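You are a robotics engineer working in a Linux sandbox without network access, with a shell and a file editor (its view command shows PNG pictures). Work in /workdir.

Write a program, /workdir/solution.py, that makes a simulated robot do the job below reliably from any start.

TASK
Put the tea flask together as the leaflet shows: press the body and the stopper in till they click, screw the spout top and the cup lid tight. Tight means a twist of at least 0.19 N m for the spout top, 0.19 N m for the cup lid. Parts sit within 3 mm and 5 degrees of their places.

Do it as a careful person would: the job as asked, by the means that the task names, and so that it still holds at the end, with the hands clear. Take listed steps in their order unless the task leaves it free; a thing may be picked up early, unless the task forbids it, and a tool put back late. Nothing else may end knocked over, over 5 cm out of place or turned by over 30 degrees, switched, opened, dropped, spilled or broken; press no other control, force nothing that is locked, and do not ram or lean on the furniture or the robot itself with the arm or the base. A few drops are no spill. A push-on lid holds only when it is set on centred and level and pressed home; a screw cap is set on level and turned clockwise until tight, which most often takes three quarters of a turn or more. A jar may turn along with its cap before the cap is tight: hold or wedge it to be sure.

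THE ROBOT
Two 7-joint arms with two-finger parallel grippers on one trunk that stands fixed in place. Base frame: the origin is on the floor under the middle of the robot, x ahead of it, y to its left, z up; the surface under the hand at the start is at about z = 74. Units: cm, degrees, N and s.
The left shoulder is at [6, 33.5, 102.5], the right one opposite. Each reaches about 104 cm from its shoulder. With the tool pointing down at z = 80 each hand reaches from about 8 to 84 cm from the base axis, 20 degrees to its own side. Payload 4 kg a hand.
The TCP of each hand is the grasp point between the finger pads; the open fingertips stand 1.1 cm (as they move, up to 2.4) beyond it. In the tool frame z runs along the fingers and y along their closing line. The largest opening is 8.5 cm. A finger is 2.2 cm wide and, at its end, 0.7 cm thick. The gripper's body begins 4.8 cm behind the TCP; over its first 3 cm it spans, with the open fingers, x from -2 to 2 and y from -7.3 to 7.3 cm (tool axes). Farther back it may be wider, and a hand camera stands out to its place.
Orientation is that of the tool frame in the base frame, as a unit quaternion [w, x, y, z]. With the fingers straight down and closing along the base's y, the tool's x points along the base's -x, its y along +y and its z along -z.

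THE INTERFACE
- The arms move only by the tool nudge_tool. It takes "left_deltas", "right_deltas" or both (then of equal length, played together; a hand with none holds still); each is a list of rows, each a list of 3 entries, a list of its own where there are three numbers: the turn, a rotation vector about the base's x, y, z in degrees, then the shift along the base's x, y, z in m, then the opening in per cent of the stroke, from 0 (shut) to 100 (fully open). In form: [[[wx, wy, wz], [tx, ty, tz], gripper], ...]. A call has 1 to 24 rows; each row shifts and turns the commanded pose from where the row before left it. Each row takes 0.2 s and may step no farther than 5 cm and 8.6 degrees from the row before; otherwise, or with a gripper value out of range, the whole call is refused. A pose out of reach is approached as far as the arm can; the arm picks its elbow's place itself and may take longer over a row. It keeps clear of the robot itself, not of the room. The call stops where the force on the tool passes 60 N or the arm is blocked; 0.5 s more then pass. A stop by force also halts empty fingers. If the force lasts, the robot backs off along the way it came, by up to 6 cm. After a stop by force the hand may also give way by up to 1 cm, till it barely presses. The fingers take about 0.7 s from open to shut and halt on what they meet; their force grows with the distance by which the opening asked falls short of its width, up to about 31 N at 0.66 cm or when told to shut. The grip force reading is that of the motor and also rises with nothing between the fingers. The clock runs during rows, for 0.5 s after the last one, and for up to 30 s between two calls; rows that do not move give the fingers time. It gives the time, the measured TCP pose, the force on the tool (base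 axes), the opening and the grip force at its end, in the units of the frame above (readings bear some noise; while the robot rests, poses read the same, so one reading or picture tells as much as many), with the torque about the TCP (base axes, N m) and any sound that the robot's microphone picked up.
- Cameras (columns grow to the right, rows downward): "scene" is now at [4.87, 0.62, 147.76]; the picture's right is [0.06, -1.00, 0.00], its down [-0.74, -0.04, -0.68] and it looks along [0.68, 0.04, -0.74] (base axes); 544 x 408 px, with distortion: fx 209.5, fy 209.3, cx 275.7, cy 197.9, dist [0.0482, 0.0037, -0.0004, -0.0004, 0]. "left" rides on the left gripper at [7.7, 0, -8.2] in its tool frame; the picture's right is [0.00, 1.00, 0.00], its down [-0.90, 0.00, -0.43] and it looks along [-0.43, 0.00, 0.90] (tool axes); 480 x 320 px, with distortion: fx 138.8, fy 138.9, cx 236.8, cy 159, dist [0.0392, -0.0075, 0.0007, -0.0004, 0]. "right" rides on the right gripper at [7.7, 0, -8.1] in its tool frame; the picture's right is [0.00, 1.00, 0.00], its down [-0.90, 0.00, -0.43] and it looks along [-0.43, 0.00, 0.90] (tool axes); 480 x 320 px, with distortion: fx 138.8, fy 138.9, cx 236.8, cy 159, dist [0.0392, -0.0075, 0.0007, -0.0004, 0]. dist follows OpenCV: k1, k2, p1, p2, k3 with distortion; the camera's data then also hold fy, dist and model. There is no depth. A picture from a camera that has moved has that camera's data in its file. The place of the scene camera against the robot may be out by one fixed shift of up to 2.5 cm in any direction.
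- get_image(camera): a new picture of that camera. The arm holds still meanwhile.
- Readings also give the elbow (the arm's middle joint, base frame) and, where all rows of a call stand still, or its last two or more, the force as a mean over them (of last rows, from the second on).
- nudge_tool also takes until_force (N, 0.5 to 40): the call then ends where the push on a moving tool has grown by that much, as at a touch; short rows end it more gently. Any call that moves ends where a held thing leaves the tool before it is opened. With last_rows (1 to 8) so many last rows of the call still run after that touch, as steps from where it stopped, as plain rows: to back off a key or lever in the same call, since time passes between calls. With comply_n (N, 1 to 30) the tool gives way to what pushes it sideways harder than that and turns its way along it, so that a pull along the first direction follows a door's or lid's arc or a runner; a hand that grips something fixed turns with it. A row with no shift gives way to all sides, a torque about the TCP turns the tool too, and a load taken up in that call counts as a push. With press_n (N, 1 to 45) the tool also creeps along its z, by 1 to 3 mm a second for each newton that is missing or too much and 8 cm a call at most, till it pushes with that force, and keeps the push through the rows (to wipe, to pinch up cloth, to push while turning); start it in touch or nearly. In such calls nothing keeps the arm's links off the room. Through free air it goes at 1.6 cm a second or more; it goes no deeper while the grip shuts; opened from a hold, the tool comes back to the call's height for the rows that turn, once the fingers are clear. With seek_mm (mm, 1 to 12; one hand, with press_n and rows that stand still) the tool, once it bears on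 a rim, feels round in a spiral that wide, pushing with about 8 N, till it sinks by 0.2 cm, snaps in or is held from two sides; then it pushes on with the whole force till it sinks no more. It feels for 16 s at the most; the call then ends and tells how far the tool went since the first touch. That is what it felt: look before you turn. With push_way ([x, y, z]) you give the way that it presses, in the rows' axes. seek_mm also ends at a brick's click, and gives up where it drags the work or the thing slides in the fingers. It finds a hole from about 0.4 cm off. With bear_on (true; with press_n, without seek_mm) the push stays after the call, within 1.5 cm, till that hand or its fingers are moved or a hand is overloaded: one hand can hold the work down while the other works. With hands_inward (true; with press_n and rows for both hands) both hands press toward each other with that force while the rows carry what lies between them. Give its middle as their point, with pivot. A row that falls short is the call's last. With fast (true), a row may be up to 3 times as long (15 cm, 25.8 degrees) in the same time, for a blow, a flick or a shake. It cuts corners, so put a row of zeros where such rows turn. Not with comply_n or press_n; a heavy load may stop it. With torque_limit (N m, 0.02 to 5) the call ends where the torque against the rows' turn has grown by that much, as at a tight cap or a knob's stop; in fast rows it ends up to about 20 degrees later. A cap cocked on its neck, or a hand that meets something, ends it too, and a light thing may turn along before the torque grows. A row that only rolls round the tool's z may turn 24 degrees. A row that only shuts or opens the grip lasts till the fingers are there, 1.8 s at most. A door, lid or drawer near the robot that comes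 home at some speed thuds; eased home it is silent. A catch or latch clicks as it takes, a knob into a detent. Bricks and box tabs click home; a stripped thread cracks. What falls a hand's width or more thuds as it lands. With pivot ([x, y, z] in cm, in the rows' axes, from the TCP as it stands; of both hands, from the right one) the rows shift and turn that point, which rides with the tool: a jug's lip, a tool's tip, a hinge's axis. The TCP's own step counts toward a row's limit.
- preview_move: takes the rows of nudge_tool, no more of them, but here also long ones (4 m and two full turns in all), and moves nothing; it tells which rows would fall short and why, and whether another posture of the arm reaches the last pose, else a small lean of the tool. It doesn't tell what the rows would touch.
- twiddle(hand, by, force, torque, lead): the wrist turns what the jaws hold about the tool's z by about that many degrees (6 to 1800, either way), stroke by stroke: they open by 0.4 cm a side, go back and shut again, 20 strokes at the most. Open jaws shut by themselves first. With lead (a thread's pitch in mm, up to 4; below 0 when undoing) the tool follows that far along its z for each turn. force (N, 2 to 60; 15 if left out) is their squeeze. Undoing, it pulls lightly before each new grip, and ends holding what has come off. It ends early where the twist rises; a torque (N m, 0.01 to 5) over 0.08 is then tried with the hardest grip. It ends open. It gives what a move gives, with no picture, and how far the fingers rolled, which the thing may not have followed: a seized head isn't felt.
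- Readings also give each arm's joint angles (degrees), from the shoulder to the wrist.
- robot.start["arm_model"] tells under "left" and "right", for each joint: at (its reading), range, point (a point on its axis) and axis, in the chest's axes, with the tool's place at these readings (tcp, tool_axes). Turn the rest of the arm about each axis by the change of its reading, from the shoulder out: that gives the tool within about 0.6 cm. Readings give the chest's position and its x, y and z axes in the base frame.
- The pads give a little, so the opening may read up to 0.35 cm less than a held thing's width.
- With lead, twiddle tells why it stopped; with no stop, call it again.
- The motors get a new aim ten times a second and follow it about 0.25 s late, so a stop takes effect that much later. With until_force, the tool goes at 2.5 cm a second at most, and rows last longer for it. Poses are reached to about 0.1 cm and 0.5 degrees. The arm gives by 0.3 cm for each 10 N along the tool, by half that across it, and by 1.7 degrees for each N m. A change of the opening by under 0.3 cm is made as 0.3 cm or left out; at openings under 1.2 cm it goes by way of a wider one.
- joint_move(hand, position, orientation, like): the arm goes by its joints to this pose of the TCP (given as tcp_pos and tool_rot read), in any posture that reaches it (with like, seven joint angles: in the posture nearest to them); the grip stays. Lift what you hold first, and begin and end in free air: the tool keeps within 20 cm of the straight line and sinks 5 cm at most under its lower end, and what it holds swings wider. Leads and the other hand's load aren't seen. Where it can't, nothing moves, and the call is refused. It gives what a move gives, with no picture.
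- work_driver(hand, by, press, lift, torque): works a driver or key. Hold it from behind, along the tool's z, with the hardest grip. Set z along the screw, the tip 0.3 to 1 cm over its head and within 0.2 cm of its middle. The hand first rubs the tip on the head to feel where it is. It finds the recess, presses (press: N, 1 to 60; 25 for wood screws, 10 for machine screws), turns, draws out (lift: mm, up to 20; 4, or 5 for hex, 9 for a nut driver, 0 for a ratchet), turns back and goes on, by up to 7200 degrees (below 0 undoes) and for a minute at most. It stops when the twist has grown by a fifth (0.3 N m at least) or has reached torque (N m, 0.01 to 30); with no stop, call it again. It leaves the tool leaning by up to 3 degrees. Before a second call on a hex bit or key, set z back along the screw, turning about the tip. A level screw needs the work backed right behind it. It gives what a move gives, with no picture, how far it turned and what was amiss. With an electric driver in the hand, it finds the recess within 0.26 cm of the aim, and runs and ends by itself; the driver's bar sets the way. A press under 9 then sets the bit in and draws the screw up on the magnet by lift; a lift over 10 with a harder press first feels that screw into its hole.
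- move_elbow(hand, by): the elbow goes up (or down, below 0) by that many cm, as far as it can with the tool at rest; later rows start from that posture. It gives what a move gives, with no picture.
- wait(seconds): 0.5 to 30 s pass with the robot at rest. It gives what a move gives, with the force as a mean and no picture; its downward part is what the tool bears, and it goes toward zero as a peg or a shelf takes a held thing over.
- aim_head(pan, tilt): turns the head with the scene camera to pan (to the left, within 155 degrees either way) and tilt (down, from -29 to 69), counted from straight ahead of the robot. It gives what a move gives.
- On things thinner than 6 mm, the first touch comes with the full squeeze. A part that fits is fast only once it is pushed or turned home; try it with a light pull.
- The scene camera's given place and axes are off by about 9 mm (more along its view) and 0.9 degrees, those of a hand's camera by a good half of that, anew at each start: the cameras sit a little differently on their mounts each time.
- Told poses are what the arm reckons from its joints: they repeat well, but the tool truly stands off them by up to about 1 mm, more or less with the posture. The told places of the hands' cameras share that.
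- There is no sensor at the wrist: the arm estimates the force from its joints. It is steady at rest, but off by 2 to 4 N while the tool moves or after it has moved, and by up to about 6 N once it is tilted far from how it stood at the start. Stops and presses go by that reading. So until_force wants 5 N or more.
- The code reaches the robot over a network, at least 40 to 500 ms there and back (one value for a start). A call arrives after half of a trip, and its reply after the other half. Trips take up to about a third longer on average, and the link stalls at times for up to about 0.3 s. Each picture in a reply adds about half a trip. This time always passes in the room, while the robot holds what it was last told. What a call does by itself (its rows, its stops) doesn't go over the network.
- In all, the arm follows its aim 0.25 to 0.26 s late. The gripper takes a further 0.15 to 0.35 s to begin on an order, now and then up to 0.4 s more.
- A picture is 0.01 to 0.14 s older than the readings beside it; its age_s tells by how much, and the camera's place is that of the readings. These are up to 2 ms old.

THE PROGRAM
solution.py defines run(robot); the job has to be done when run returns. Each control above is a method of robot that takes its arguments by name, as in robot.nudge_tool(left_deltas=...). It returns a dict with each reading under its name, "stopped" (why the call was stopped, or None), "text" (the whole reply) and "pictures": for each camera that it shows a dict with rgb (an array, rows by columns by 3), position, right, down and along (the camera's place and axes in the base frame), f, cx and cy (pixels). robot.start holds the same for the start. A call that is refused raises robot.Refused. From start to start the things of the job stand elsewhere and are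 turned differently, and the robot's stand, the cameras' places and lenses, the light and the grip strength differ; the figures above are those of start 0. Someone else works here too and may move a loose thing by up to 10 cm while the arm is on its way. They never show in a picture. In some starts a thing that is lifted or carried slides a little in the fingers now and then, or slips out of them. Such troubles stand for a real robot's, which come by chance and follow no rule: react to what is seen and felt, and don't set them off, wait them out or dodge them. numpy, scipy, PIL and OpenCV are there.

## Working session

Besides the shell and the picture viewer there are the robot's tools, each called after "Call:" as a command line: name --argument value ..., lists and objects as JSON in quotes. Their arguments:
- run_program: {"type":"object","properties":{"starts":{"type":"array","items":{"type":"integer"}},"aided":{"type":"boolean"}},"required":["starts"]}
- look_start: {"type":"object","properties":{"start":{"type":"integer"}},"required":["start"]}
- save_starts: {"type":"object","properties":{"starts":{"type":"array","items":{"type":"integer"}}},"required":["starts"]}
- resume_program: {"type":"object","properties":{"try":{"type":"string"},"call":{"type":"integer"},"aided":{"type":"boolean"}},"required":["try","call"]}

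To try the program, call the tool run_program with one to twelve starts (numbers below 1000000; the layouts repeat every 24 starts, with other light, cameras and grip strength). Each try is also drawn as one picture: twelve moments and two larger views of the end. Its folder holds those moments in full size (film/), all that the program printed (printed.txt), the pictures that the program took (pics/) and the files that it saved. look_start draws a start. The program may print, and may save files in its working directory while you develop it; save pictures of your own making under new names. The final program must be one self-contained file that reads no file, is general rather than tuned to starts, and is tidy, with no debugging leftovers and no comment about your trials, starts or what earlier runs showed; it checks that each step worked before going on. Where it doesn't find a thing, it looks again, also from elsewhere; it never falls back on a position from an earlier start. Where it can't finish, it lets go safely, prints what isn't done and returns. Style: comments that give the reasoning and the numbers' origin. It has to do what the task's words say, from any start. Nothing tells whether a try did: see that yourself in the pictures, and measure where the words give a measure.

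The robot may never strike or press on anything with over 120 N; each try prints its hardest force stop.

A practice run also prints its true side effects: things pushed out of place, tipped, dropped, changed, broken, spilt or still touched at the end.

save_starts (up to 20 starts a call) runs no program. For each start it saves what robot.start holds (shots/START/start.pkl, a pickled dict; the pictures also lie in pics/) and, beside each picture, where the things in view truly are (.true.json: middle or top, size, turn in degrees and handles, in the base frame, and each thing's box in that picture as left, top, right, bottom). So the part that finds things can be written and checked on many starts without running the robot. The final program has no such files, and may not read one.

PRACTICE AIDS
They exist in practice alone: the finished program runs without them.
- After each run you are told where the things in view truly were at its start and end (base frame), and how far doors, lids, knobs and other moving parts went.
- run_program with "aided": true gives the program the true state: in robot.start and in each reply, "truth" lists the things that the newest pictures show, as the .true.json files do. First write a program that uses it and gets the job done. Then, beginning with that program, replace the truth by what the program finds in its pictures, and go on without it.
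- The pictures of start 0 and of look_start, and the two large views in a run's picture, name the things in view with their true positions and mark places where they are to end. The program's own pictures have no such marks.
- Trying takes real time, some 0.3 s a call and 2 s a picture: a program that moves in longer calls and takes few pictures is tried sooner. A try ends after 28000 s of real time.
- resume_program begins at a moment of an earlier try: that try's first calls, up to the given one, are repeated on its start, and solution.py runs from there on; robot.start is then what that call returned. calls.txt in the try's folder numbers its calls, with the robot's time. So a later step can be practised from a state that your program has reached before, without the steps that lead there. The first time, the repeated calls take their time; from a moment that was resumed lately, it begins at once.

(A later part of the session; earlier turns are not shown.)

View /workdir/tmp/a.png

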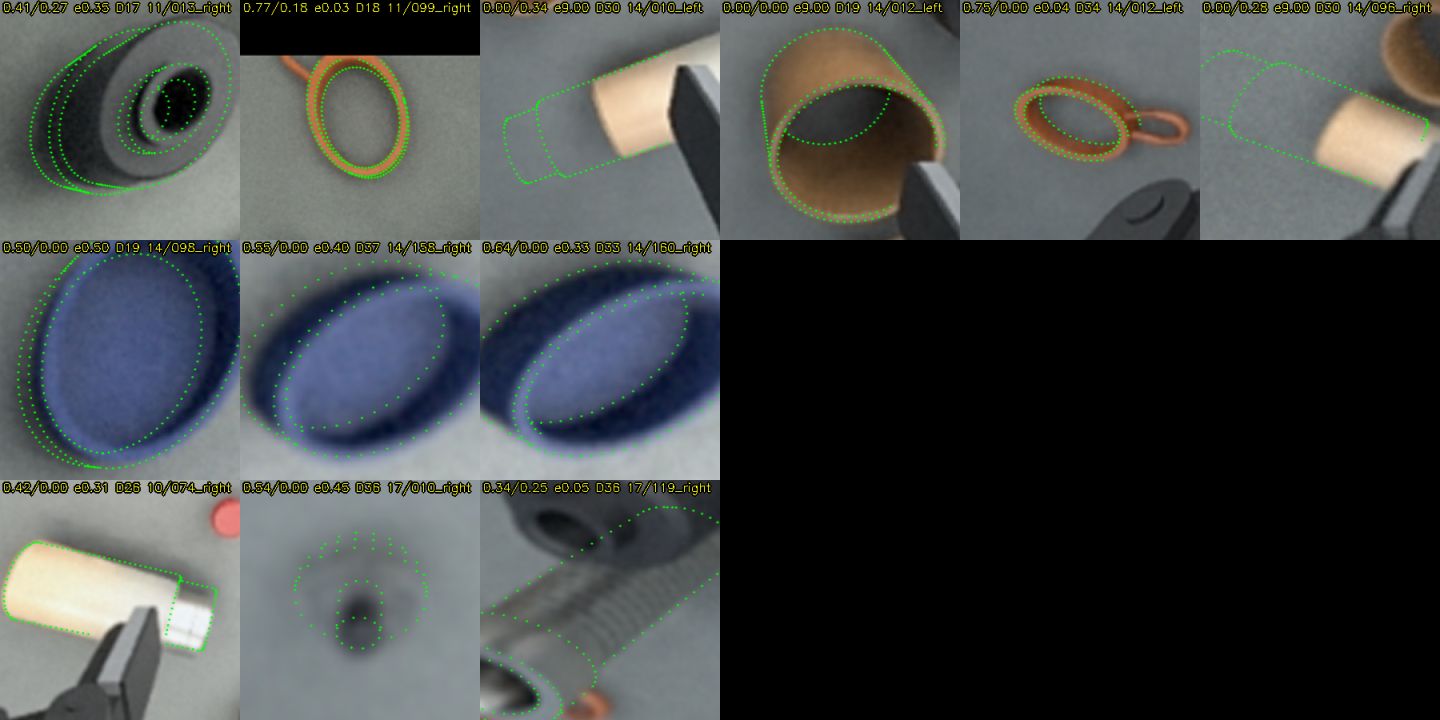

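```bash
cd /workdir; ls; ls src dev tmp runs; cat src/10_head.py src/20_parts.py
```

```text
dev
pics
runs
shots
solution.py
src
start0
tmp
dev:
brief.py
cam.py
data.py
exp3.py
exp4.py
exp5.py
exp6.py
exp7.py
exp8.py
exp_base.py
kin.py
mont.py
vt.py

runs:
002_start1
004_start5
005_start5
006_start5
007_start5
008_start4
008_start7
009_start7
010_start7
011_start7
012_start7
013_start1
013_start10
013_start11
013_start13
013_start14
013_start17
013_start18
013_start2
013_start20
013_start9
014_start18
014_start7
015_start31
015_start7

src:
10_head.py
20_parts.py
30_vision.py

tmp:
a.png
b.png
cal.pkl
calib.py
col.pkl
col.py
f0.png
f1.png
g.py
o0
o1
prof.py
t.py
t1.py
t2.py
t3.py
tab.py
"""Puts the tea flask together as its leaflet shows.

Every part is a body of revolution of known outline, so it is found and measured by laying that
outline over the pictures. The parts are first set out upright within the left hand's reach. Then
the left hand brings them from above, one by one, while the right hand, held level, watches the
joint from the side and steadies the flask. Units: cm, degrees, N; base frame unless said otherwise.
"""
from collections import namedtuple
from functools import cached_property

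import cv2
import numpy as np
from scipy.optimize import least_squares
from scipy.spatial.transform import Rotation

TABLE = 74.0                    # height of the work top, from the robot's description
ROOM = ((28.0, 100.0), (-54.0, 48.0))      # x and y of the table between its front edge, the wall on
                                           # the left and the other kit on the right
EX, EY, UP = np.eye(3)


class GiveUp(Exception):
    """The job can't be finished."""


class Mishap(Exception):
    """A step went wrong in a way that looking again and retrying can mend."""


# ---------------------------------------------------------------------------------------------
# Geometry
# ---------------------------------------------------------------------------------------------

def unit(v):
    return v / np.maximum(np.linalg.norm(v, axis=-1, keepdims=True), 1e-9)


def turn(vector):
    """The rotation matrix of a rotation vector in degrees."""
    return Rotation.from_rotvec(np.radians(vector)).as_matrix()


def turn_between(start, end):
    """The rotation vector, in degrees, that takes one orientation to another."""
    return np.degrees(Rotation.from_matrix(end @ start.T).as_rotvec())


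def wrap(angle):
    return (angle + 180) % 360 - 180


def ramp(x, zero, one):
    return np.clip((x - zero) / (one - zero), 0, 1)


def grid(xs, ys, z=TABLE):
    return np.stack(np.meshgrid(xs, ys, [z], indexing="ij"), -1).reshape(-1, 3)


def bearing(v):
    return np.degrees(np.arctan2(v[1], v[0]))


def heading(angle):
    return np.array([np.cos(np.radians(angle)), np.sin(np.radians(angle)), 0.0])


def flat(v):
    return np.hypot(v[..., 0], v[..., 1])


def leaning(yaw, tilt=0.0):
    """A part's orientation: its x toward yaw, then its axis tipped over toward that side."""
    return turn(yaw * UP) @ turn(tilt * EY)


def pointing(yaw, pitch=0.0):
    """A tool orientation: fingers down, camera toward yaw, then the fingers swung that way."""
    return turn(yaw * UP) @ turn(-pitch * EY) @ turn(180 * EX)


class Pose(namedtuple("Pose", "p R")):
    """A position and a rotation matrix."""

    def __matmul__(self, other):
        return Pose(self.p + self.R @ other.p, self.R @ other.R)

    def inverse(self):
        return Pose(-self.R.T @ self.p, self.R.T)

    def world(self, points):
        return self.p + points @ self.R.T

    def local(self, points):
        return (points - self.p) @ self.R

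    def shifted(self, by):
        return Pose(self.p + by, self.R)

    @property
    def tilt(self):
        """The angle of the z axis from straight up."""
        return np.degrees(np.arccos(np.clip(self.R[2, 2], -1, 1)))


# ---------------------------------------------------------------------------------------------
# The parts
# ---------------------------------------------------------------------------------------------

BLUE, CORK, ORANGE, RED, BLACK, STEEL, HOLLOW, PEACH, CREAM, TAN, GROUND = range(11)


class Part:
    """A part of the flask: a body of revolution, its origin in the middle of its underside.

    outline: a closed, anticlockwise list of (radius, height, material of the face that begins
    there). width, grip_at, grip_depth: it is gripped where it is that wide and high, that far in
    from the fingertips. seat: the height of its origin over the table in the finished flask.
    loop: points along anything that sticks out of it."""

    def __init__(self, name, outline, width, grip_at, grip_depth, seat, loop=np.zeros((0, 3))):
        self.name, self.seat, self.loop = name, seat, loop
        self.width, self.grip_at, self.grip_depth = width, grip_at, grip_depth
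        table = np.array(outline, float)
        self.corner, self.material = table[:, :2], table[:, 2].astype(int)
        self.run = np.roll(self.corner, -1, 0) - self.corner
        self.normal = unit(self.run[:, ::-1] * [1, -1])
        self.radius, self.height = self.corner.max(0)
        self.middle = self.height / 2 * UP
        self.hull = np.vstack([loop] + [r * heading(angle) + z * UP for r, z in self.corner
                                        for angle in range(0, 360, 30)])

    def resting(self, where, R):
        """The pose with that orientation in which it rests on the table, its middle over where."""
        offset, tilt = R @ self.middle, np.arccos(np.clip(R[2, 2], -1, 1))
        lowest = (self.corner @ [-np.sin(tilt), np.cos(tilt)]).min()
        return Pose(np.array([where[0] - offset[0], where[1] - offset[1], TABLE - lowest]), R)

    def cast(self, pose, eye, rays):
        """Distance to the first face that each ray meets (inf if none), and its material."""
        o, d = pose.local(eye), (rays @ pose.R)[:, None, :]
        a, b = self.normal.T
        rest = (self.normal * self.corner).sum(1) - b * o[2]     # a face is a*r + b*z = constant
        qa = a * a * flat(d) ** 2 - (b * d[..., 2]) ** 2
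        qb = a * a * (d[..., :2] @ o[:2]) + rest * b * d[..., 2]
        qc = a * a * (o[:2] @ o[:2]) - rest ** 2
        square = np.where(np.abs(a) < 1e-6, 0.0, qb * qb - qa * qc)
        with np.errstate(invalid="ignore", divide="ignore"):
            t = (-qb + np.array([-1, 1])[:, None, None] * np.sqrt(square)) / qa
            hit = o + t[..., None] * d
            dr, dz = flat(hit) - self.corner[:, 0], hit[..., 2] - self.corner[:, 1]
            share = (dr * self.run[:, 0] + dz * self.run[:, 1]) / (self.run ** 2).sum(1)
            good = (t > 0) & (share >= 0) & (share <= 1) & (np.abs(dr * a + dz * b) < 1e-3)
        t = np.where(good, t, np.inf).min(0)
        return t.min(1), self.material[t.argmin(1)]

    def edges(self, pose, eye, spacing):
        """Points, tangents and weights along the lines that show as edges from eye. The points
        stand a hair off the surface, so that the face they belong to doesn't hide them."""
        o = pose.local(eye)
        toward, rho = np.arctan2(o[1], o[0]), max(flat(o), 1e-6)
        rows = []

        def add(angle, r, z, outward, around, up, weight):
            c, s = np.cos(angle), np.sin(angle)
            rows.append(np.column_stack(np.broadcast_arrays(
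                r * c, r * s, z, outward * c - around * s, outward * s + around * c, up, weight)))

        for i, (r, z) in enumerate(self.corner):
            before, after = self.normal[i - 1], self.normal[i]
            if r > 0:
                count = int(np.clip(2 * np.pi * r / spacing, 12, 90))
                angle = toward + (np.arange(count) + 0.5) * 2 * np.pi / count
                front = [n[0] * (rho * np.cos(angle - toward) - r) + n[1] * (o[2] - z) > 0
                         for n in (before, after)]
                materials = {self.material[i - 1], self.material[i]}
                # A contour or a change of material always shows; a sharp crease only by shading.
                # The body's peach fades into its cream without an edge.
                inner = 0.3 if before @ after < 0.5 else 0.0
                if len(materials) > 1 and materials != {PEACH, CREAM}:
                    inner = 1.0
                weight = np.where(front[0] != front[1], 1.0, inner * front[0])
                off = 0.008 * unit(before + after)
                add(angle, r + off[0], z + off[1], 0, 1, 0, weight * 2 * np.pi * r / count)
            if after[0] > 0.1:
                cos = (r - after[1] * (o[2] - z) / after[0]) / rho
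                length = np.linalg.norm(self.run[i])
                count = int(np.ceil(length / spacing))
                spots = self.corner[i] + 0.008 * after + np.outer((np.arange(count) + 0.5) / count,
                                                                   self.run[i])
                outward, up = self.run[i] / length
                for side in (-1, 1) if abs(cos) < 1 else ():
                    add(toward + side * np.arccos(cos), *spots.T, outward, 0, up, length / count)
        rows = np.vstack(rows)
        rows = rows[rows[:, 6] > 0]
        points = pose.world(rows[:, :3])
        seen = self.spares(pose, eye, points)
        return points[seen], rows[seen, 3:6] @ pose.R.T, rows[seen, 6]

    def spares(self, pose, eye, points):
        """Whether each point can be seen past this part."""
        return self.cast(pose, eye, unit(points - eye))[0] > np.linalg.norm(points - eye, axis=1) - 0.03


# The outlines were measured in close side views of the parts held in the fingers.
BOOT = Part("boot", [
    (0, 0, BLUE), (2.9, 0, BLUE), (3.1, 0.2, BLUE), (3.1, 1.6, BLUE), (2.8, 1.6, BLUE),
    (2.68, 1.5, BLUE), (2.68, 0.4, BLUE), (0, 0.4, BLUE)], 6.2, 0.9, 0.6, 0.0)
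BODY = Part("body", [
    (0, 0, PEACH), (2.4, 0, PEACH), (2.6, 0.2, PEACH), (2.6, 5.0, CREAM), (2.6, 9.6, CREAM),
    (2.45, 9.8, CREAM), (2.2, 9.8, STEEL), (2.2, 12.3, STEEL), (2.12, 12.4, STEEL),
    (1.95, 12.4, HOLLOW), (1.95, 0.5, HOLLOW), (0, 0.5, STEEL)], 5.2, 6.5, 1.5, 0.4)
SLEEVE = Part("cork sleeve", [
    (2.7, 0, CORK), (2.95, 0, CORK), (2.95, 4.8, CORK), (2.7, 4.8, CORK)], 5.9, 3.8, 1.0, 1.6)
RING = Part("carry ring", [
    (2.3, 0, ORANGE), (2.7, 0, ORANGE), (2.7, 0.8, ORANGE), (2.3, 0.8, ORANGE)], 5.4, 0.4, 0.25, 10.2,
    loop=np.array([heading(a) * [1.55, 1.15, 0] + [4.1, 0, 0.4] for a in range(-100, 101, 20)]))
BASKET = Part("tea basket", [
    (0, 0, STEEL), (1.5, 0, STEEL), (1.75, 0.25, STEEL), (1.75, 5.2, STEEL), (2.1, 5.2, STEEL),
    (2.1, 6.1, STEEL), (1.5, 6.1, HOLLOW), (1.5, 0.3, HOLLOW), (0, 0.3, STEEL)],
    4.2, 5.7, 0.4, 7.6)
LID = Part("strainer lid", [
    (0, 0, STEEL), (1.4, 0, STEEL), (1.4, 0.6, STEEL), (1.8, 0.6, STEEL), (1.8, 0.88, STEEL),
    (0.58, 0.88, BLACK), (0.58, 2.05, BLACK), (0, 2.05, BLACK)], 1.2, 1.6, 0.5, 13.1)
SPOUT = Part("spout top", [
    (2.33, 0, BLACK), (2.73, 0, BLACK), (2.75, 2.8, BLACK), (2.35, 2.8, BLACK), (2.35, 4.85, BLACK),
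    (2.2, 5.0, BLACK), (1.18, 5.0, BLACK), (1.18, 5.6, BLACK), (0.8, 5.6, BLACK), (0.8, 4.4, BLACK),
    (2.25, 4.4, BLACK)], 5.5, 2.0, 0.8, 11.1)
STOPPER = Part("stopper", [
    (0, 0, RED), (0.68, 0, RED), (0.75, 0.08, RED), (0.75, 0.8, RED), (1.2, 0.8, RED),
    (1.2, 1.9, RED), (1.1, 2.0, RED), (0, 2.0, RED)], 2.4, 1.4, 0.5, 15.9)
CUP = Part("cup lid", [
    (2.38, 0, STEEL), (2.68, 0, STEEL), (2.74, 0.13, BLACK), (2.72, 1.1, STEEL), (2.7, 4.68, STEEL),
    (2.53, 4.8, TAN), (0, 4.8, TAN), (0, 4.5, HOLLOW), (2.38, 4.5, HOLLOW)], 5.5, 3.2, 1.0, 13.9)
PARTS = (BOOT, BODY, SLEEVE, RING, BASKET, LID, SPOUT, STOPPER, CUP)      # the leaflet's order


# ---------------------------------------------------------------------------------------------
# The hand's shape
# ---------------------------------------------------------------------------------------------

def fingertip(opening):
    """How far the tips stand beyond the TCP: 1.1 when open, 2.4 when shut, on a 5.75 cm link."""
    return np.sqrt(5.75 ** 2 - (opening / 2 - 0.55) ** 2) - 3.3


def hand_boxes(opening):
    """The hand as boxes (low corner, high corner) in the tool frame, the two pads first; from the
    robot's description and from pictures of one hand taken by the other."""
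    h, tip = opening / 2, fingertip(opening)
    finger = [[(-1.1, h, tip - 3.8), (1.1, h + 0.7, tip)],
              [(-0.8, h + 0.7, tip - 3.8), (0.8, h + 1.4, tip - 0.6)],
              [(-1.9, h - 0.1, tip - 5.6), (1.9, h + 3.1, tip - 3.7)],
              [(-1.9, min(h, 2.0), -9.0), (1.9, 6.1 + 0.28 * h, tip - 5.6)]]
    boxes = []
    for low, high in finger:
        boxes += [[low, high], [(low[0], -high[1], low[2]), (high[0], -low[1], high[2])]]
    return np.array(boxes + [[(-2.0, -4.2, -10.0), (2.0, 4.2, -4.7)],        # palm
                             [(-5.4, -1.6, -11.7), (-2.8, 1.6, -7.9)],       # box on its back
                             [(-3.9, -3.9, -33.0), (3.9, 3.9, -9.9)],        # wrist
                             [(3.5, -4.7, -16.0), (8.0, 4.7, -13.4)],        # the wrist's own visor
                             [(6.1, -1.4, -11.2), (9.3, 1.4, -8.0)]])        # camera
```

```bash
cd /workdir; cat src/30_vision.py
```

```text
# ---------------------------------------------------------------------------------------------
# Seeing
# ---------------------------------------------------------------------------------------------

class Picture:
    """A picture with its camera's true place, and how far each line of sight is free of the robot."""

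    def __init__(self, camera, shot, robot_boxes):
        self.camera = camera
        self.rgb = shot["rgb"].astype(np.float32)
        self.size = np.array(self.rgb.shape[1::-1])
        self.focal = np.array([shot["f"], shot.get("fy", shot["f"])], float)
        self.centre = np.array([shot["cx"], shot["cy"]], float)
        self.dist = np.array(shot.get("dist", np.zeros(5)), float)
        axes = np.column_stack([shot["right"], shot["down"], shot["along"]])
        self.told = Pose(np.array(shot["position"], float), Rotation.from_matrix(axes).as_matrix())
        self.robot_boxes = robot_boxes
        self.pose = self.told

    def project(self, points):
        """Pixels of points; those out of the lens model's range land far outside the picture."""
        v = self.pose.local(points)
        xy = v[..., :2] / np.maximum(v[..., 2:], 1e-3)
        x, y = xy[..., 0], xy[..., 1]
        k1, k2, p1, p2, _ = self.dist
        r2 = x * x + y * y
        gain = 1 + k1 * r2 + k2 * r2 * r2 + 2 * p1 * y + 2 * p2 * x
        uv = np.stack([x * gain + p2 * r2, y * gain + p1 * r2], -1) * self.focal + self.centre
        return np.where((r2 < 5)[..., None], uv, -1e3)

    def inside(self, uv, margin=2):
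        return ((uv >= margin) & (uv < self.size - 1 - margin)).all(-1)

    def hidden(self, points, pad=0.15):
        """Whether the robot's own boxes, grown by pad, stand between the camera and each point."""
        result = np.zeros(len(points), bool)
        for frame, boxes in self.robot_boxes:
            eye, way = frame.local(self.pose.p), (points - self.pose.p) @ frame.R
            with np.errstate(divide="ignore", invalid="ignore"):
                t = (boxes + np.array([[-pad], [pad]]) - eye) / way[:, None, None, :]
            enter, leave = t.min(2).max(2), t.max(2).min(2)
            result |= ((enter < leave) & (enter < 1) & (leave > 0)).any(1)
        return result

    def pixel_size(self, point):
        return max(self.pose.local(point)[2], 3.0) / self.focal[0]

    @cached_property
    def rays(self):
        """Unit rays in the camera's axes through every third pixel."""
        u, v = np.meshgrid(*(np.arange(1.0, n + 1, 3) for n in self.size))
        seen = xy = (np.stack([u, v], -1) - self.centre) / self.focal
        for _ in range(4):
            r2 = (xy ** 2).sum(-1, keepdims=True)
            xy = seen / (1 + self.dist[0] * r2 + self.dist[1] * r2 * r2)
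        return unit(np.dstack([xy, np.ones(u.shape)]))

    @cached_property
    def steps(self):
        """The strength of the colour step at or next to each pixel, across each of six directions."""
        soft = cv2.GaussianBlur(self.rgb, (0, 0), 0.7)
        du, dv = (cv2.Sobel(soft, -1, *order, scale=0.25) for order in ((1, 0), (0, 1)))
        step = np.array([np.linalg.norm(du * c + dv * s, axis=2)
                         for c, s, _ in np.float32([heading(30 * k) for k in range(6)])])
        strength = step_strength(step, soft.mean(2)) * (step / (step.max(0) + 1e-3)) ** 3
        return np.array([cv2.dilate(layer, np.ones((3, 3), np.uint8)) for layer in strength])

    def survey_table(self, leaflet, pad):
        """Works out how well each pixel suits each material, and which pixels show the table's room.

        Light and colour cast vary, so colours are taken relative to the bare table, whose shading
        is fitted as a smooth surface that parts and shadows don't pull on."""
        rays = self.rays.reshape(-1, 3) @ self.pose.R.T
        ends = self.pose.p + rays * ((self.pose.p[2] - TABLE) / np.maximum(-rays[:, 2:], 0.02))
        free = ~self.hidden(ends, pad)
        if leaflet is not None:
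            free &= ~leaflet.hides(self.pose.p, ends)
        bare = (free & in_area(ends, ROOM)).reshape(self.rays.shape[:2])
        self.free = self.open = cv2.resize(free.reshape(bare.shape).astype(np.uint8), None, fx=3,
                                           fy=3, interpolation=cv2.INTER_NEAREST)
        logs = np.log(cv2.GaussianBlur(self.rgb, (0, 0), 0.6) + 6)
        u, v = np.meshgrid(*(np.linspace(-1, 1, n, dtype=np.float32) for n in self.size))
        basis = np.dstack([np.ones_like(u), u, v, u * u, u * v, v * v])
        rows, cols = np.minimum(np.array(np.nonzero(bare)) * 3 + 1, self.size[::-1, None] - 1)
        terms, values = basis[rows, cols], logs[rows, cols]
        colour = np.median(values if len(values) else logs.reshape(-1, 3), 0)
        level, shade = (values - colour).mean(1), np.zeros(6)
        for width in (0.3, 0.15, 0.08, 0.05):
            weighted = terms.T / (1 + ((level - terms @ shade) / width) ** 2) ** 2
            shade = np.linalg.solve(weighted @ terms + np.eye(6), weighted @ level)
        ratio = np.exp(logs - colour - np.clip(basis @ shade, -0.6, 0.6)[..., None])
        self.fitness = material_fitness(ratio.astype(np.float32))

    def exclude(self, placed):
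        """Leaves out the pixels that these parts, of known pose, account for."""
        self.free = self.open.copy()
        for part, pose in placed:
            uv = self.project(pose.world(part.hull))
            if self.inside(uv, 0).any() and uv.min() > -999:
                outline = cv2.convexHull(np.rint(uv).astype(np.int32))
                cv2.fillConvexPoly(self.free, outline, 0)
                cv2.polylines(self.free, [outline], True, 0, 2)

    def lookup(self, points):
        """Row and column of each point, and whether that pixel can be used."""
        uv = self.project(points)
        col, row = np.moveaxis(np.clip(np.rint(uv), 0, self.size - 1).astype(int), -1, 0)
        return row, col, self.inside(uv, 0) & (self.free[row, col] > 0)


def material_fitness(ratio):
    """From 0 to 1 for each material. Shine and blur change a colour's strength but hardly its hue,
    so the hue decides; the bounds enclose nineteen in twenty pixels of each material."""
    mean = ratio.mean(2)
    a, b = (ratio[..., 0] - ratio[..., 1]) / mean, (ratio[..., 1] - ratio[..., 2]) / mean
    hue, tint, light = np.degrees(np.arctan2(b, a)), np.hypot(a, b), np.log(mean)

    def coloured(middle, width, weakest):
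        return ramp(np.abs(hue - middle), 2 * width, width) * ramp(tint, weakest, 1.8 * weakest)

    grey = ramp(tint, 0.3, 0.18)
    metal = grey * (0.4 + 0.6 * ramp(np.abs(light), 0.1, 0.3))     # it may mirror the table
    fitness = {BLUE: coloured(-105, 12, 0.14) * ramp(light, 0.1, -0.2),
               CORK: coloured(37, 6, 0.2) * ramp(light, 0.3, 0.0),
               TAN: coloured(37, 6, 0.15) * ramp(light, -0.6, -0.3),
               PEACH: coloured(39, 8, 0.09) * ramp(tint, 0.5, 0.38) * ramp(light, -0.7, -0.3),
               ORANGE: coloured(20, 5, 0.15), RED: coloured(0, 5, 0.2),
               BLACK: ramp(tint, 0.22, 0.12) * ramp(light, -0.15, -0.55),
               HOLLOW: grey * ramp(light, -0.05, -0.5), STEEL: metal, CREAM: metal,
               GROUND: ramp(tint, 0.14, 0.07) * ramp(light, 0.35, 0.18) * ramp(light, -0.8, -0.45)}
    return np.array([fitness[m] for m in range(GROUND + 1)], np.float32)


def step_strength(step, level):
    """From 0 to 1 for a colour step over two pixels. Grain and soft shadows make steps of a few
    grey levels; real edges make a fifth of the brightness or more."""
    contrast = (step / (8 + 0.2 * level)) ** 2
    return contrast / (1 + contrast)


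def in_area(points, area):
    (x0, x1), (y0, y1) = area
    return (x0 < points[..., 0]) & (points[..., 0] < x1) & (y0 < points[..., 1]) & (points[..., 1] < y1)


def colour_scores(picture, part, pose, shifts):
    """How well the colours suit the part at pose, moved by each of some small shifts (0 to 1):
    its faces must show their materials, and there should be table around it."""
    eye, middle = picture.pose.p, pose.world(part.middle)
    gap = max(0.4, 1.5 * picture.pixel_size(middle))
    half = 1.1 * np.hypot(part.radius, part.height / 2) + gap + 0.3
    way = unit(middle - eye)
    across = unit(np.cross(way, UP + 0.01 * EX))
    ticks = np.linspace(-half, half, 36)
    plane = (middle + ticks[:, None, None] * across + ticks[:, None] * np.cross(way, across)).reshape(-1, 3)
    rays = unit(plane - eye)
    distance, material = part.cast(pose, eye, rays)
    hit = np.isfinite(distance)
    plane[hit] = eye + rays[hit] * distance[hit, None]
    cell = ticks[1] - ticks[0]
    away = cell * cv2.distanceTransform((~hit).reshape(36, 36).astype(np.uint8), cv2.DIST_L2, 3).ravel()
    material = np.where(hit, material, np.where((away >= gap) & (away < gap + 1.1 * cell), GROUND, -1))
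    total, weights, around = 0.0, 1e-6, 0.0
    for m in set(material) - {-1}:
        points = plane[material == m]
        weight = np.sqrt(len(points))                    # small faces, like a knob, tell much
        points = points[np.unique(np.linspace(0, len(points) - 1, 40).astype(int))]
        row, col, usable = picture.lookup(points + shifts[:, None])
        score = np.where(usable, picture.fitness[m, row, col], 0.5 if m == GROUND else 0.15).mean(1)
        if m == GROUND:
            around = score
        else:
            total, weights = total + weight * np.log(score + 0.05), weights + weight
    return (np.exp(total / weights) - 0.05) * (0.25 + 0.75 * around)


def edge_scores(picture, part, pose, shifts):
    """The share of the part's edges that the picture shows, at pose moved by each shift."""
    points, along, length = part.edges(pose, picture.pose.p, 0.5)
    step = picture.project(points + 0.01 * along) - picture.project(points)
    weight = length * np.linalg.norm(step, axis=1) + 1e-9
    way = np.rint(np.degrees(np.arctan2(step[:, 0], -step[:, 1])) / 30).astype(int) % 6
    row, col, usable = picture.lookup(points + shifts[:, None])
    return np.where(usable, picture.steps[way, row, col], 0.2) @ weight / weight.sum()


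def scan(picture, part, orientations, area, count):
    """The few likeliest resting poses of a part within an area of the table, by colours and edges."""
    (x0, x1), (y0, y1) = area
    centre = np.array([(x0 + x1) / 2, (y0 + y1) / 2, TABLE])
    step = np.clip(1.2 * picture.pixel_size(centre), 0.35, 0.6) * (1.5 if part is BODY else 1)
    spots = grid(np.arange(x0, x1, step), np.arange(y0, y1, step))
    # Only spots with something other than table at the part's middle are worth scoring.
    row, col, usable = picture.lookup(spots + min(part.height / 2, part.radius) * UP)
    marked = cv2.blur(picture.fitness[list(set(part.material) - {CREAM})].max(0), (2, 2))
    span = 2 * int(np.ceil(part.radius / picture.pixel_size(centre))) + 1
    spots = spots[usable & (cv2.dilate(marked, np.ones((span, span), np.uint8))[row, col] > 0.55)]
    # A part looks much the same within a tile a third as wide as it is far away.
    tile = np.linalg.norm(centre - picture.pose.p) / 3
    tiles = np.unique(np.floor(spots[:, :2] / tile), axis=0, return_inverse=True)[1].ravel()
    scores = np.zeros((len(spots), len(orientations)))
    for t in set(tiles):
        mine = spots[tiles == t]
        for k, R in enumerate(orientations):
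            pose, shifts = part.resting(mine.mean(0), R), mine - mine.mean(0)
            scores[tiles == t, k] = np.sqrt(colour_scores(picture, part, pose, shifts)
                                            * edge_scores(picture, part, pose, shifts))
    best, poses = scores.max(1), []
    while len(poses) < count and len(best) and best.max() > 0.2:
        i = best.argmax()
        poses.append(part.resting(spots[i], orientations[scores[i].argmax()]))
        best[flat(spots - spots[i]) < part.radius / 2] = 0
    return poses


Sighting = namedtuple("Sighting", "score fit")


def examine(picture, part, pose, slack=1.0, others=()):
    """Fits a resting part near pose, and scores the result by its edges and colours together."""
    swing = (0, 0, 10) if 20 < pose.tilt < 160 else (0, 0, 0)
    reach = np.clip(slack / picture.pixel_size(pose.p), 3, 8)
    fit = fit_edges(picture, part, pose, (slack, slack, 0), swing, others, reach)
    colour = colour_scores(picture, part, fit.pose, np.zeros((1, 3)))[0]
    if part is RING:
        fit = fit._replace(pose=turned_to_loop(picture, fit.pose))
    return Sighting(np.sqrt(fit.match * colour * ramp(fit.share, 0.2, 0.6)), fit)


def turned_to_loop(picture, pose):
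    """The ring's pose, turned about its axis to where its loop shows; as it was if none does."""
    turns = [pose.R @ leaning(angle) for angle in range(0, 360, 3)]
    row, col, usable = picture.lookup(np.array([Pose(pose.p, R).world(RING.loop) for R in turns]))
    score = (picture.fitness[[ORANGE, CORK, RED]][:, row, col].max(0) * usable).mean(1)
    score = sum(np.roll(score, k) for k in range(-2, 3)) / 5
    return Pose(pose.p, turns[score.argmax()]) if score.max() > 0.2 else pose


class Leaflet:
    """The instruction board. It is 42 by 31 cm and leans back by 35 degrees; its frame has the
    origin in the middle of its foot, x to the back and y to the left."""
    SLOPE = np.array([np.sin(np.radians(35)), 0, np.cos(np.radians(35))])

    def __init__(self, foot, yaw):
        self.pose = Pose(np.array([*foot[:2], TABLE]), leaning(yaw))

    @classmethod
    def find(cls, picture):
        """Finds it by two drawings: the blue boot at top left and the brown top view at bottom right."""
        angle = np.radians(np.arange(0, 360, 45))
        feet = grid(np.arange(65, 125, 1.0), np.arange(-35, 45, 1.0))
        best = (0.5, None)
        for yaw in range(-24, 25, 3):
            score = 0
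            for material, left, up, wide, high in ((BLUE, 16.3, 22.2, 3.7, 2.4), (CORK, -8.4, 5.4, 3.2, 3.2)):
                for size, sign in ((0.7, 1), (1.4, -1)):
                    ring = (np.outer(left + size * wide * np.cos(angle), EY)
                            + np.outer(up + size * high * np.sin(angle), cls.SLOPE))
                    row, col, _ = picture.lookup(feet[:, None] + ring @ leaning(yaw).T)
                    score = score + sign * picture.fitness[material, row, col].mean(1) / 2
            if score.max() > best[0]:
                best = (score.max(), cls(feet[score > score.max() - 0.02].mean(0), yaw))
        return best[1]

    def hides(self, eye, points):
        start, way = self.pose.local(eye), (points - eye) @ self.pose.R
        normal = np.cross(EY, self.SLOPE)
        t = -(start @ normal) / np.where(np.abs(way @ normal) < 1e-9, 1e-9, way @ normal)
        hit = start + t[:, None] * way
        return (t > 0) & (t < 1) & (np.abs(hit[:, 1]) < 22) & (hit @ self.SLOPE < 33)


def visible_edges(picture, part, pose, others=()):
    """The part's edge points that the picture can show: points, pixels, normals, weights (pixels
    of edge for each point), and the share that they make of all its edges."""
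    eye = picture.pose.p
    points, along, length = part.edges(pose, eye, 2.0 * picture.pixel_size(pose.world(part.middle)))
    uv = picture.project(points)
    step = (picture.project(points + 0.01 * along) - uv) / 0.01
    seen = picture.inside(uv) & ~picture.hidden(points)
    for other, other_pose in others:
        if in_the_way(other, other_pose, eye, points):
            seen &= other.spares(other_pose, eye, points)
    return (points[seen], uv[seen], unit(step[seen, ::-1] * [1, -1]),
            (length * np.linalg.norm(step, axis=1))[seen], length[seen].sum() / max(length.sum(), 1e-6))


def in_the_way(part, pose, eye, points):
    """A quick test by the sphere around a part: may it hide any of the points?"""
    offside = np.cross(unit(points - eye), pose.world(part.middle) - eye)
    return (np.linalg.norm(offside, axis=1) < np.hypot(part.radius, part.height / 2)).any()


def edge_candidates(picture, uv, normals, reach):
    """Offsets (px) and strengths (0 to 1) of the colour steps along each normal."""
    along = np.arange(-reach - 1.5, reach + 1.6, 0.5)
    spots = (uv[:, None] + along[:, None] * normals[:, None]).astype(np.float32)
    side = (normals[:, None, ::-1] * [1, -1]).astype(np.float32)
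    colour = sum(cv2.remap(picture.rgb, spots + k * side, None, cv2.INTER_LINEAR,
                           borderMode=cv2.BORDER_REPLICATE) for k in (-1, 0, 1)) / 3
    step = np.linalg.norm(colour[:, 4:] - colour[:, :-4], axis=2)
    level = colour[:, 2:-2].mean(2)
    low, mid, high = step[:, :-2], step[:, 1:-1], step[:, 2:]
    peak = (mid >= low) & (mid > high)
    shift = 0.25 * (high - low) / np.maximum(2 * mid - low - high, 1e-3)
    return along[3:-3] + np.where(peak, shift, 0), peak * step_strength(mid, level[:, 1:-1])


Fit = namedtuple("Fit", "pose match share information")


def fit_edges(picture, part, pose, shift, swing=(0, 0, 0), others=(), reach=4.0):
    """Moves a part's pose till its edges lie on those in the picture.

    shift and swing are how far (cm, degrees) it may be off along and about the base's axes. Each
    point weighs all the steps near it, under a window that narrows, so that stray edges drop out.
    match is the share of the edges in view that were found, share that of the edges in view."""
    spread = np.maximum(np.concatenate([shift, np.radians(swing)]), 1e-4)
    moved = np.zeros(6)
    for window in (reach, min(reach, 3.0), 2.0):
        points, uv, normals, weight, share = visible_edges(picture, part, pose, others)
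        if len(points) < 8:
            return Fit(pose, 0.0, 0.0, np.zeros((3, 3)))
        offsets, strength = edge_candidates(picture, uv, normals, window)
        middle = pose.world(part.middle)
        slope = np.column_stack([((picture.project(points + 0.01 * axis) - uv) * normals).sum(1)
                                 for axis in np.eye(3)]) / 0.01
        slope = np.hstack([slope, np.cross(points - middle, slope)])
        step = np.zeros(6)
        for width in np.geomspace(window / 2, 0.6, 8):
            error = offsets - (slope @ step)[:, None]
            belief = strength * np.exp(-0.5 * (error / width) ** 2)
            found = np.minimum(belief.sum(1), 1)
            belief *= (weight / (belief.sum(1) + 0.15))[:, None] / (2 * width) ** 2
            information = (slope.T * belief.sum(1)) @ slope
            step = np.linalg.solve(information + np.diag(spread ** -2),
                                   slope.T @ (belief * offsets).sum(1) - moved / spread ** 2)
        moved += step
        R = turn(np.degrees(step[3:]))
        pose = Pose(middle + step[:3] + R @ (pose.p - middle), R @ pose.R)
    return Fit(pose, weight @ found / weight.sum(), share, information[:3, :3])
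```

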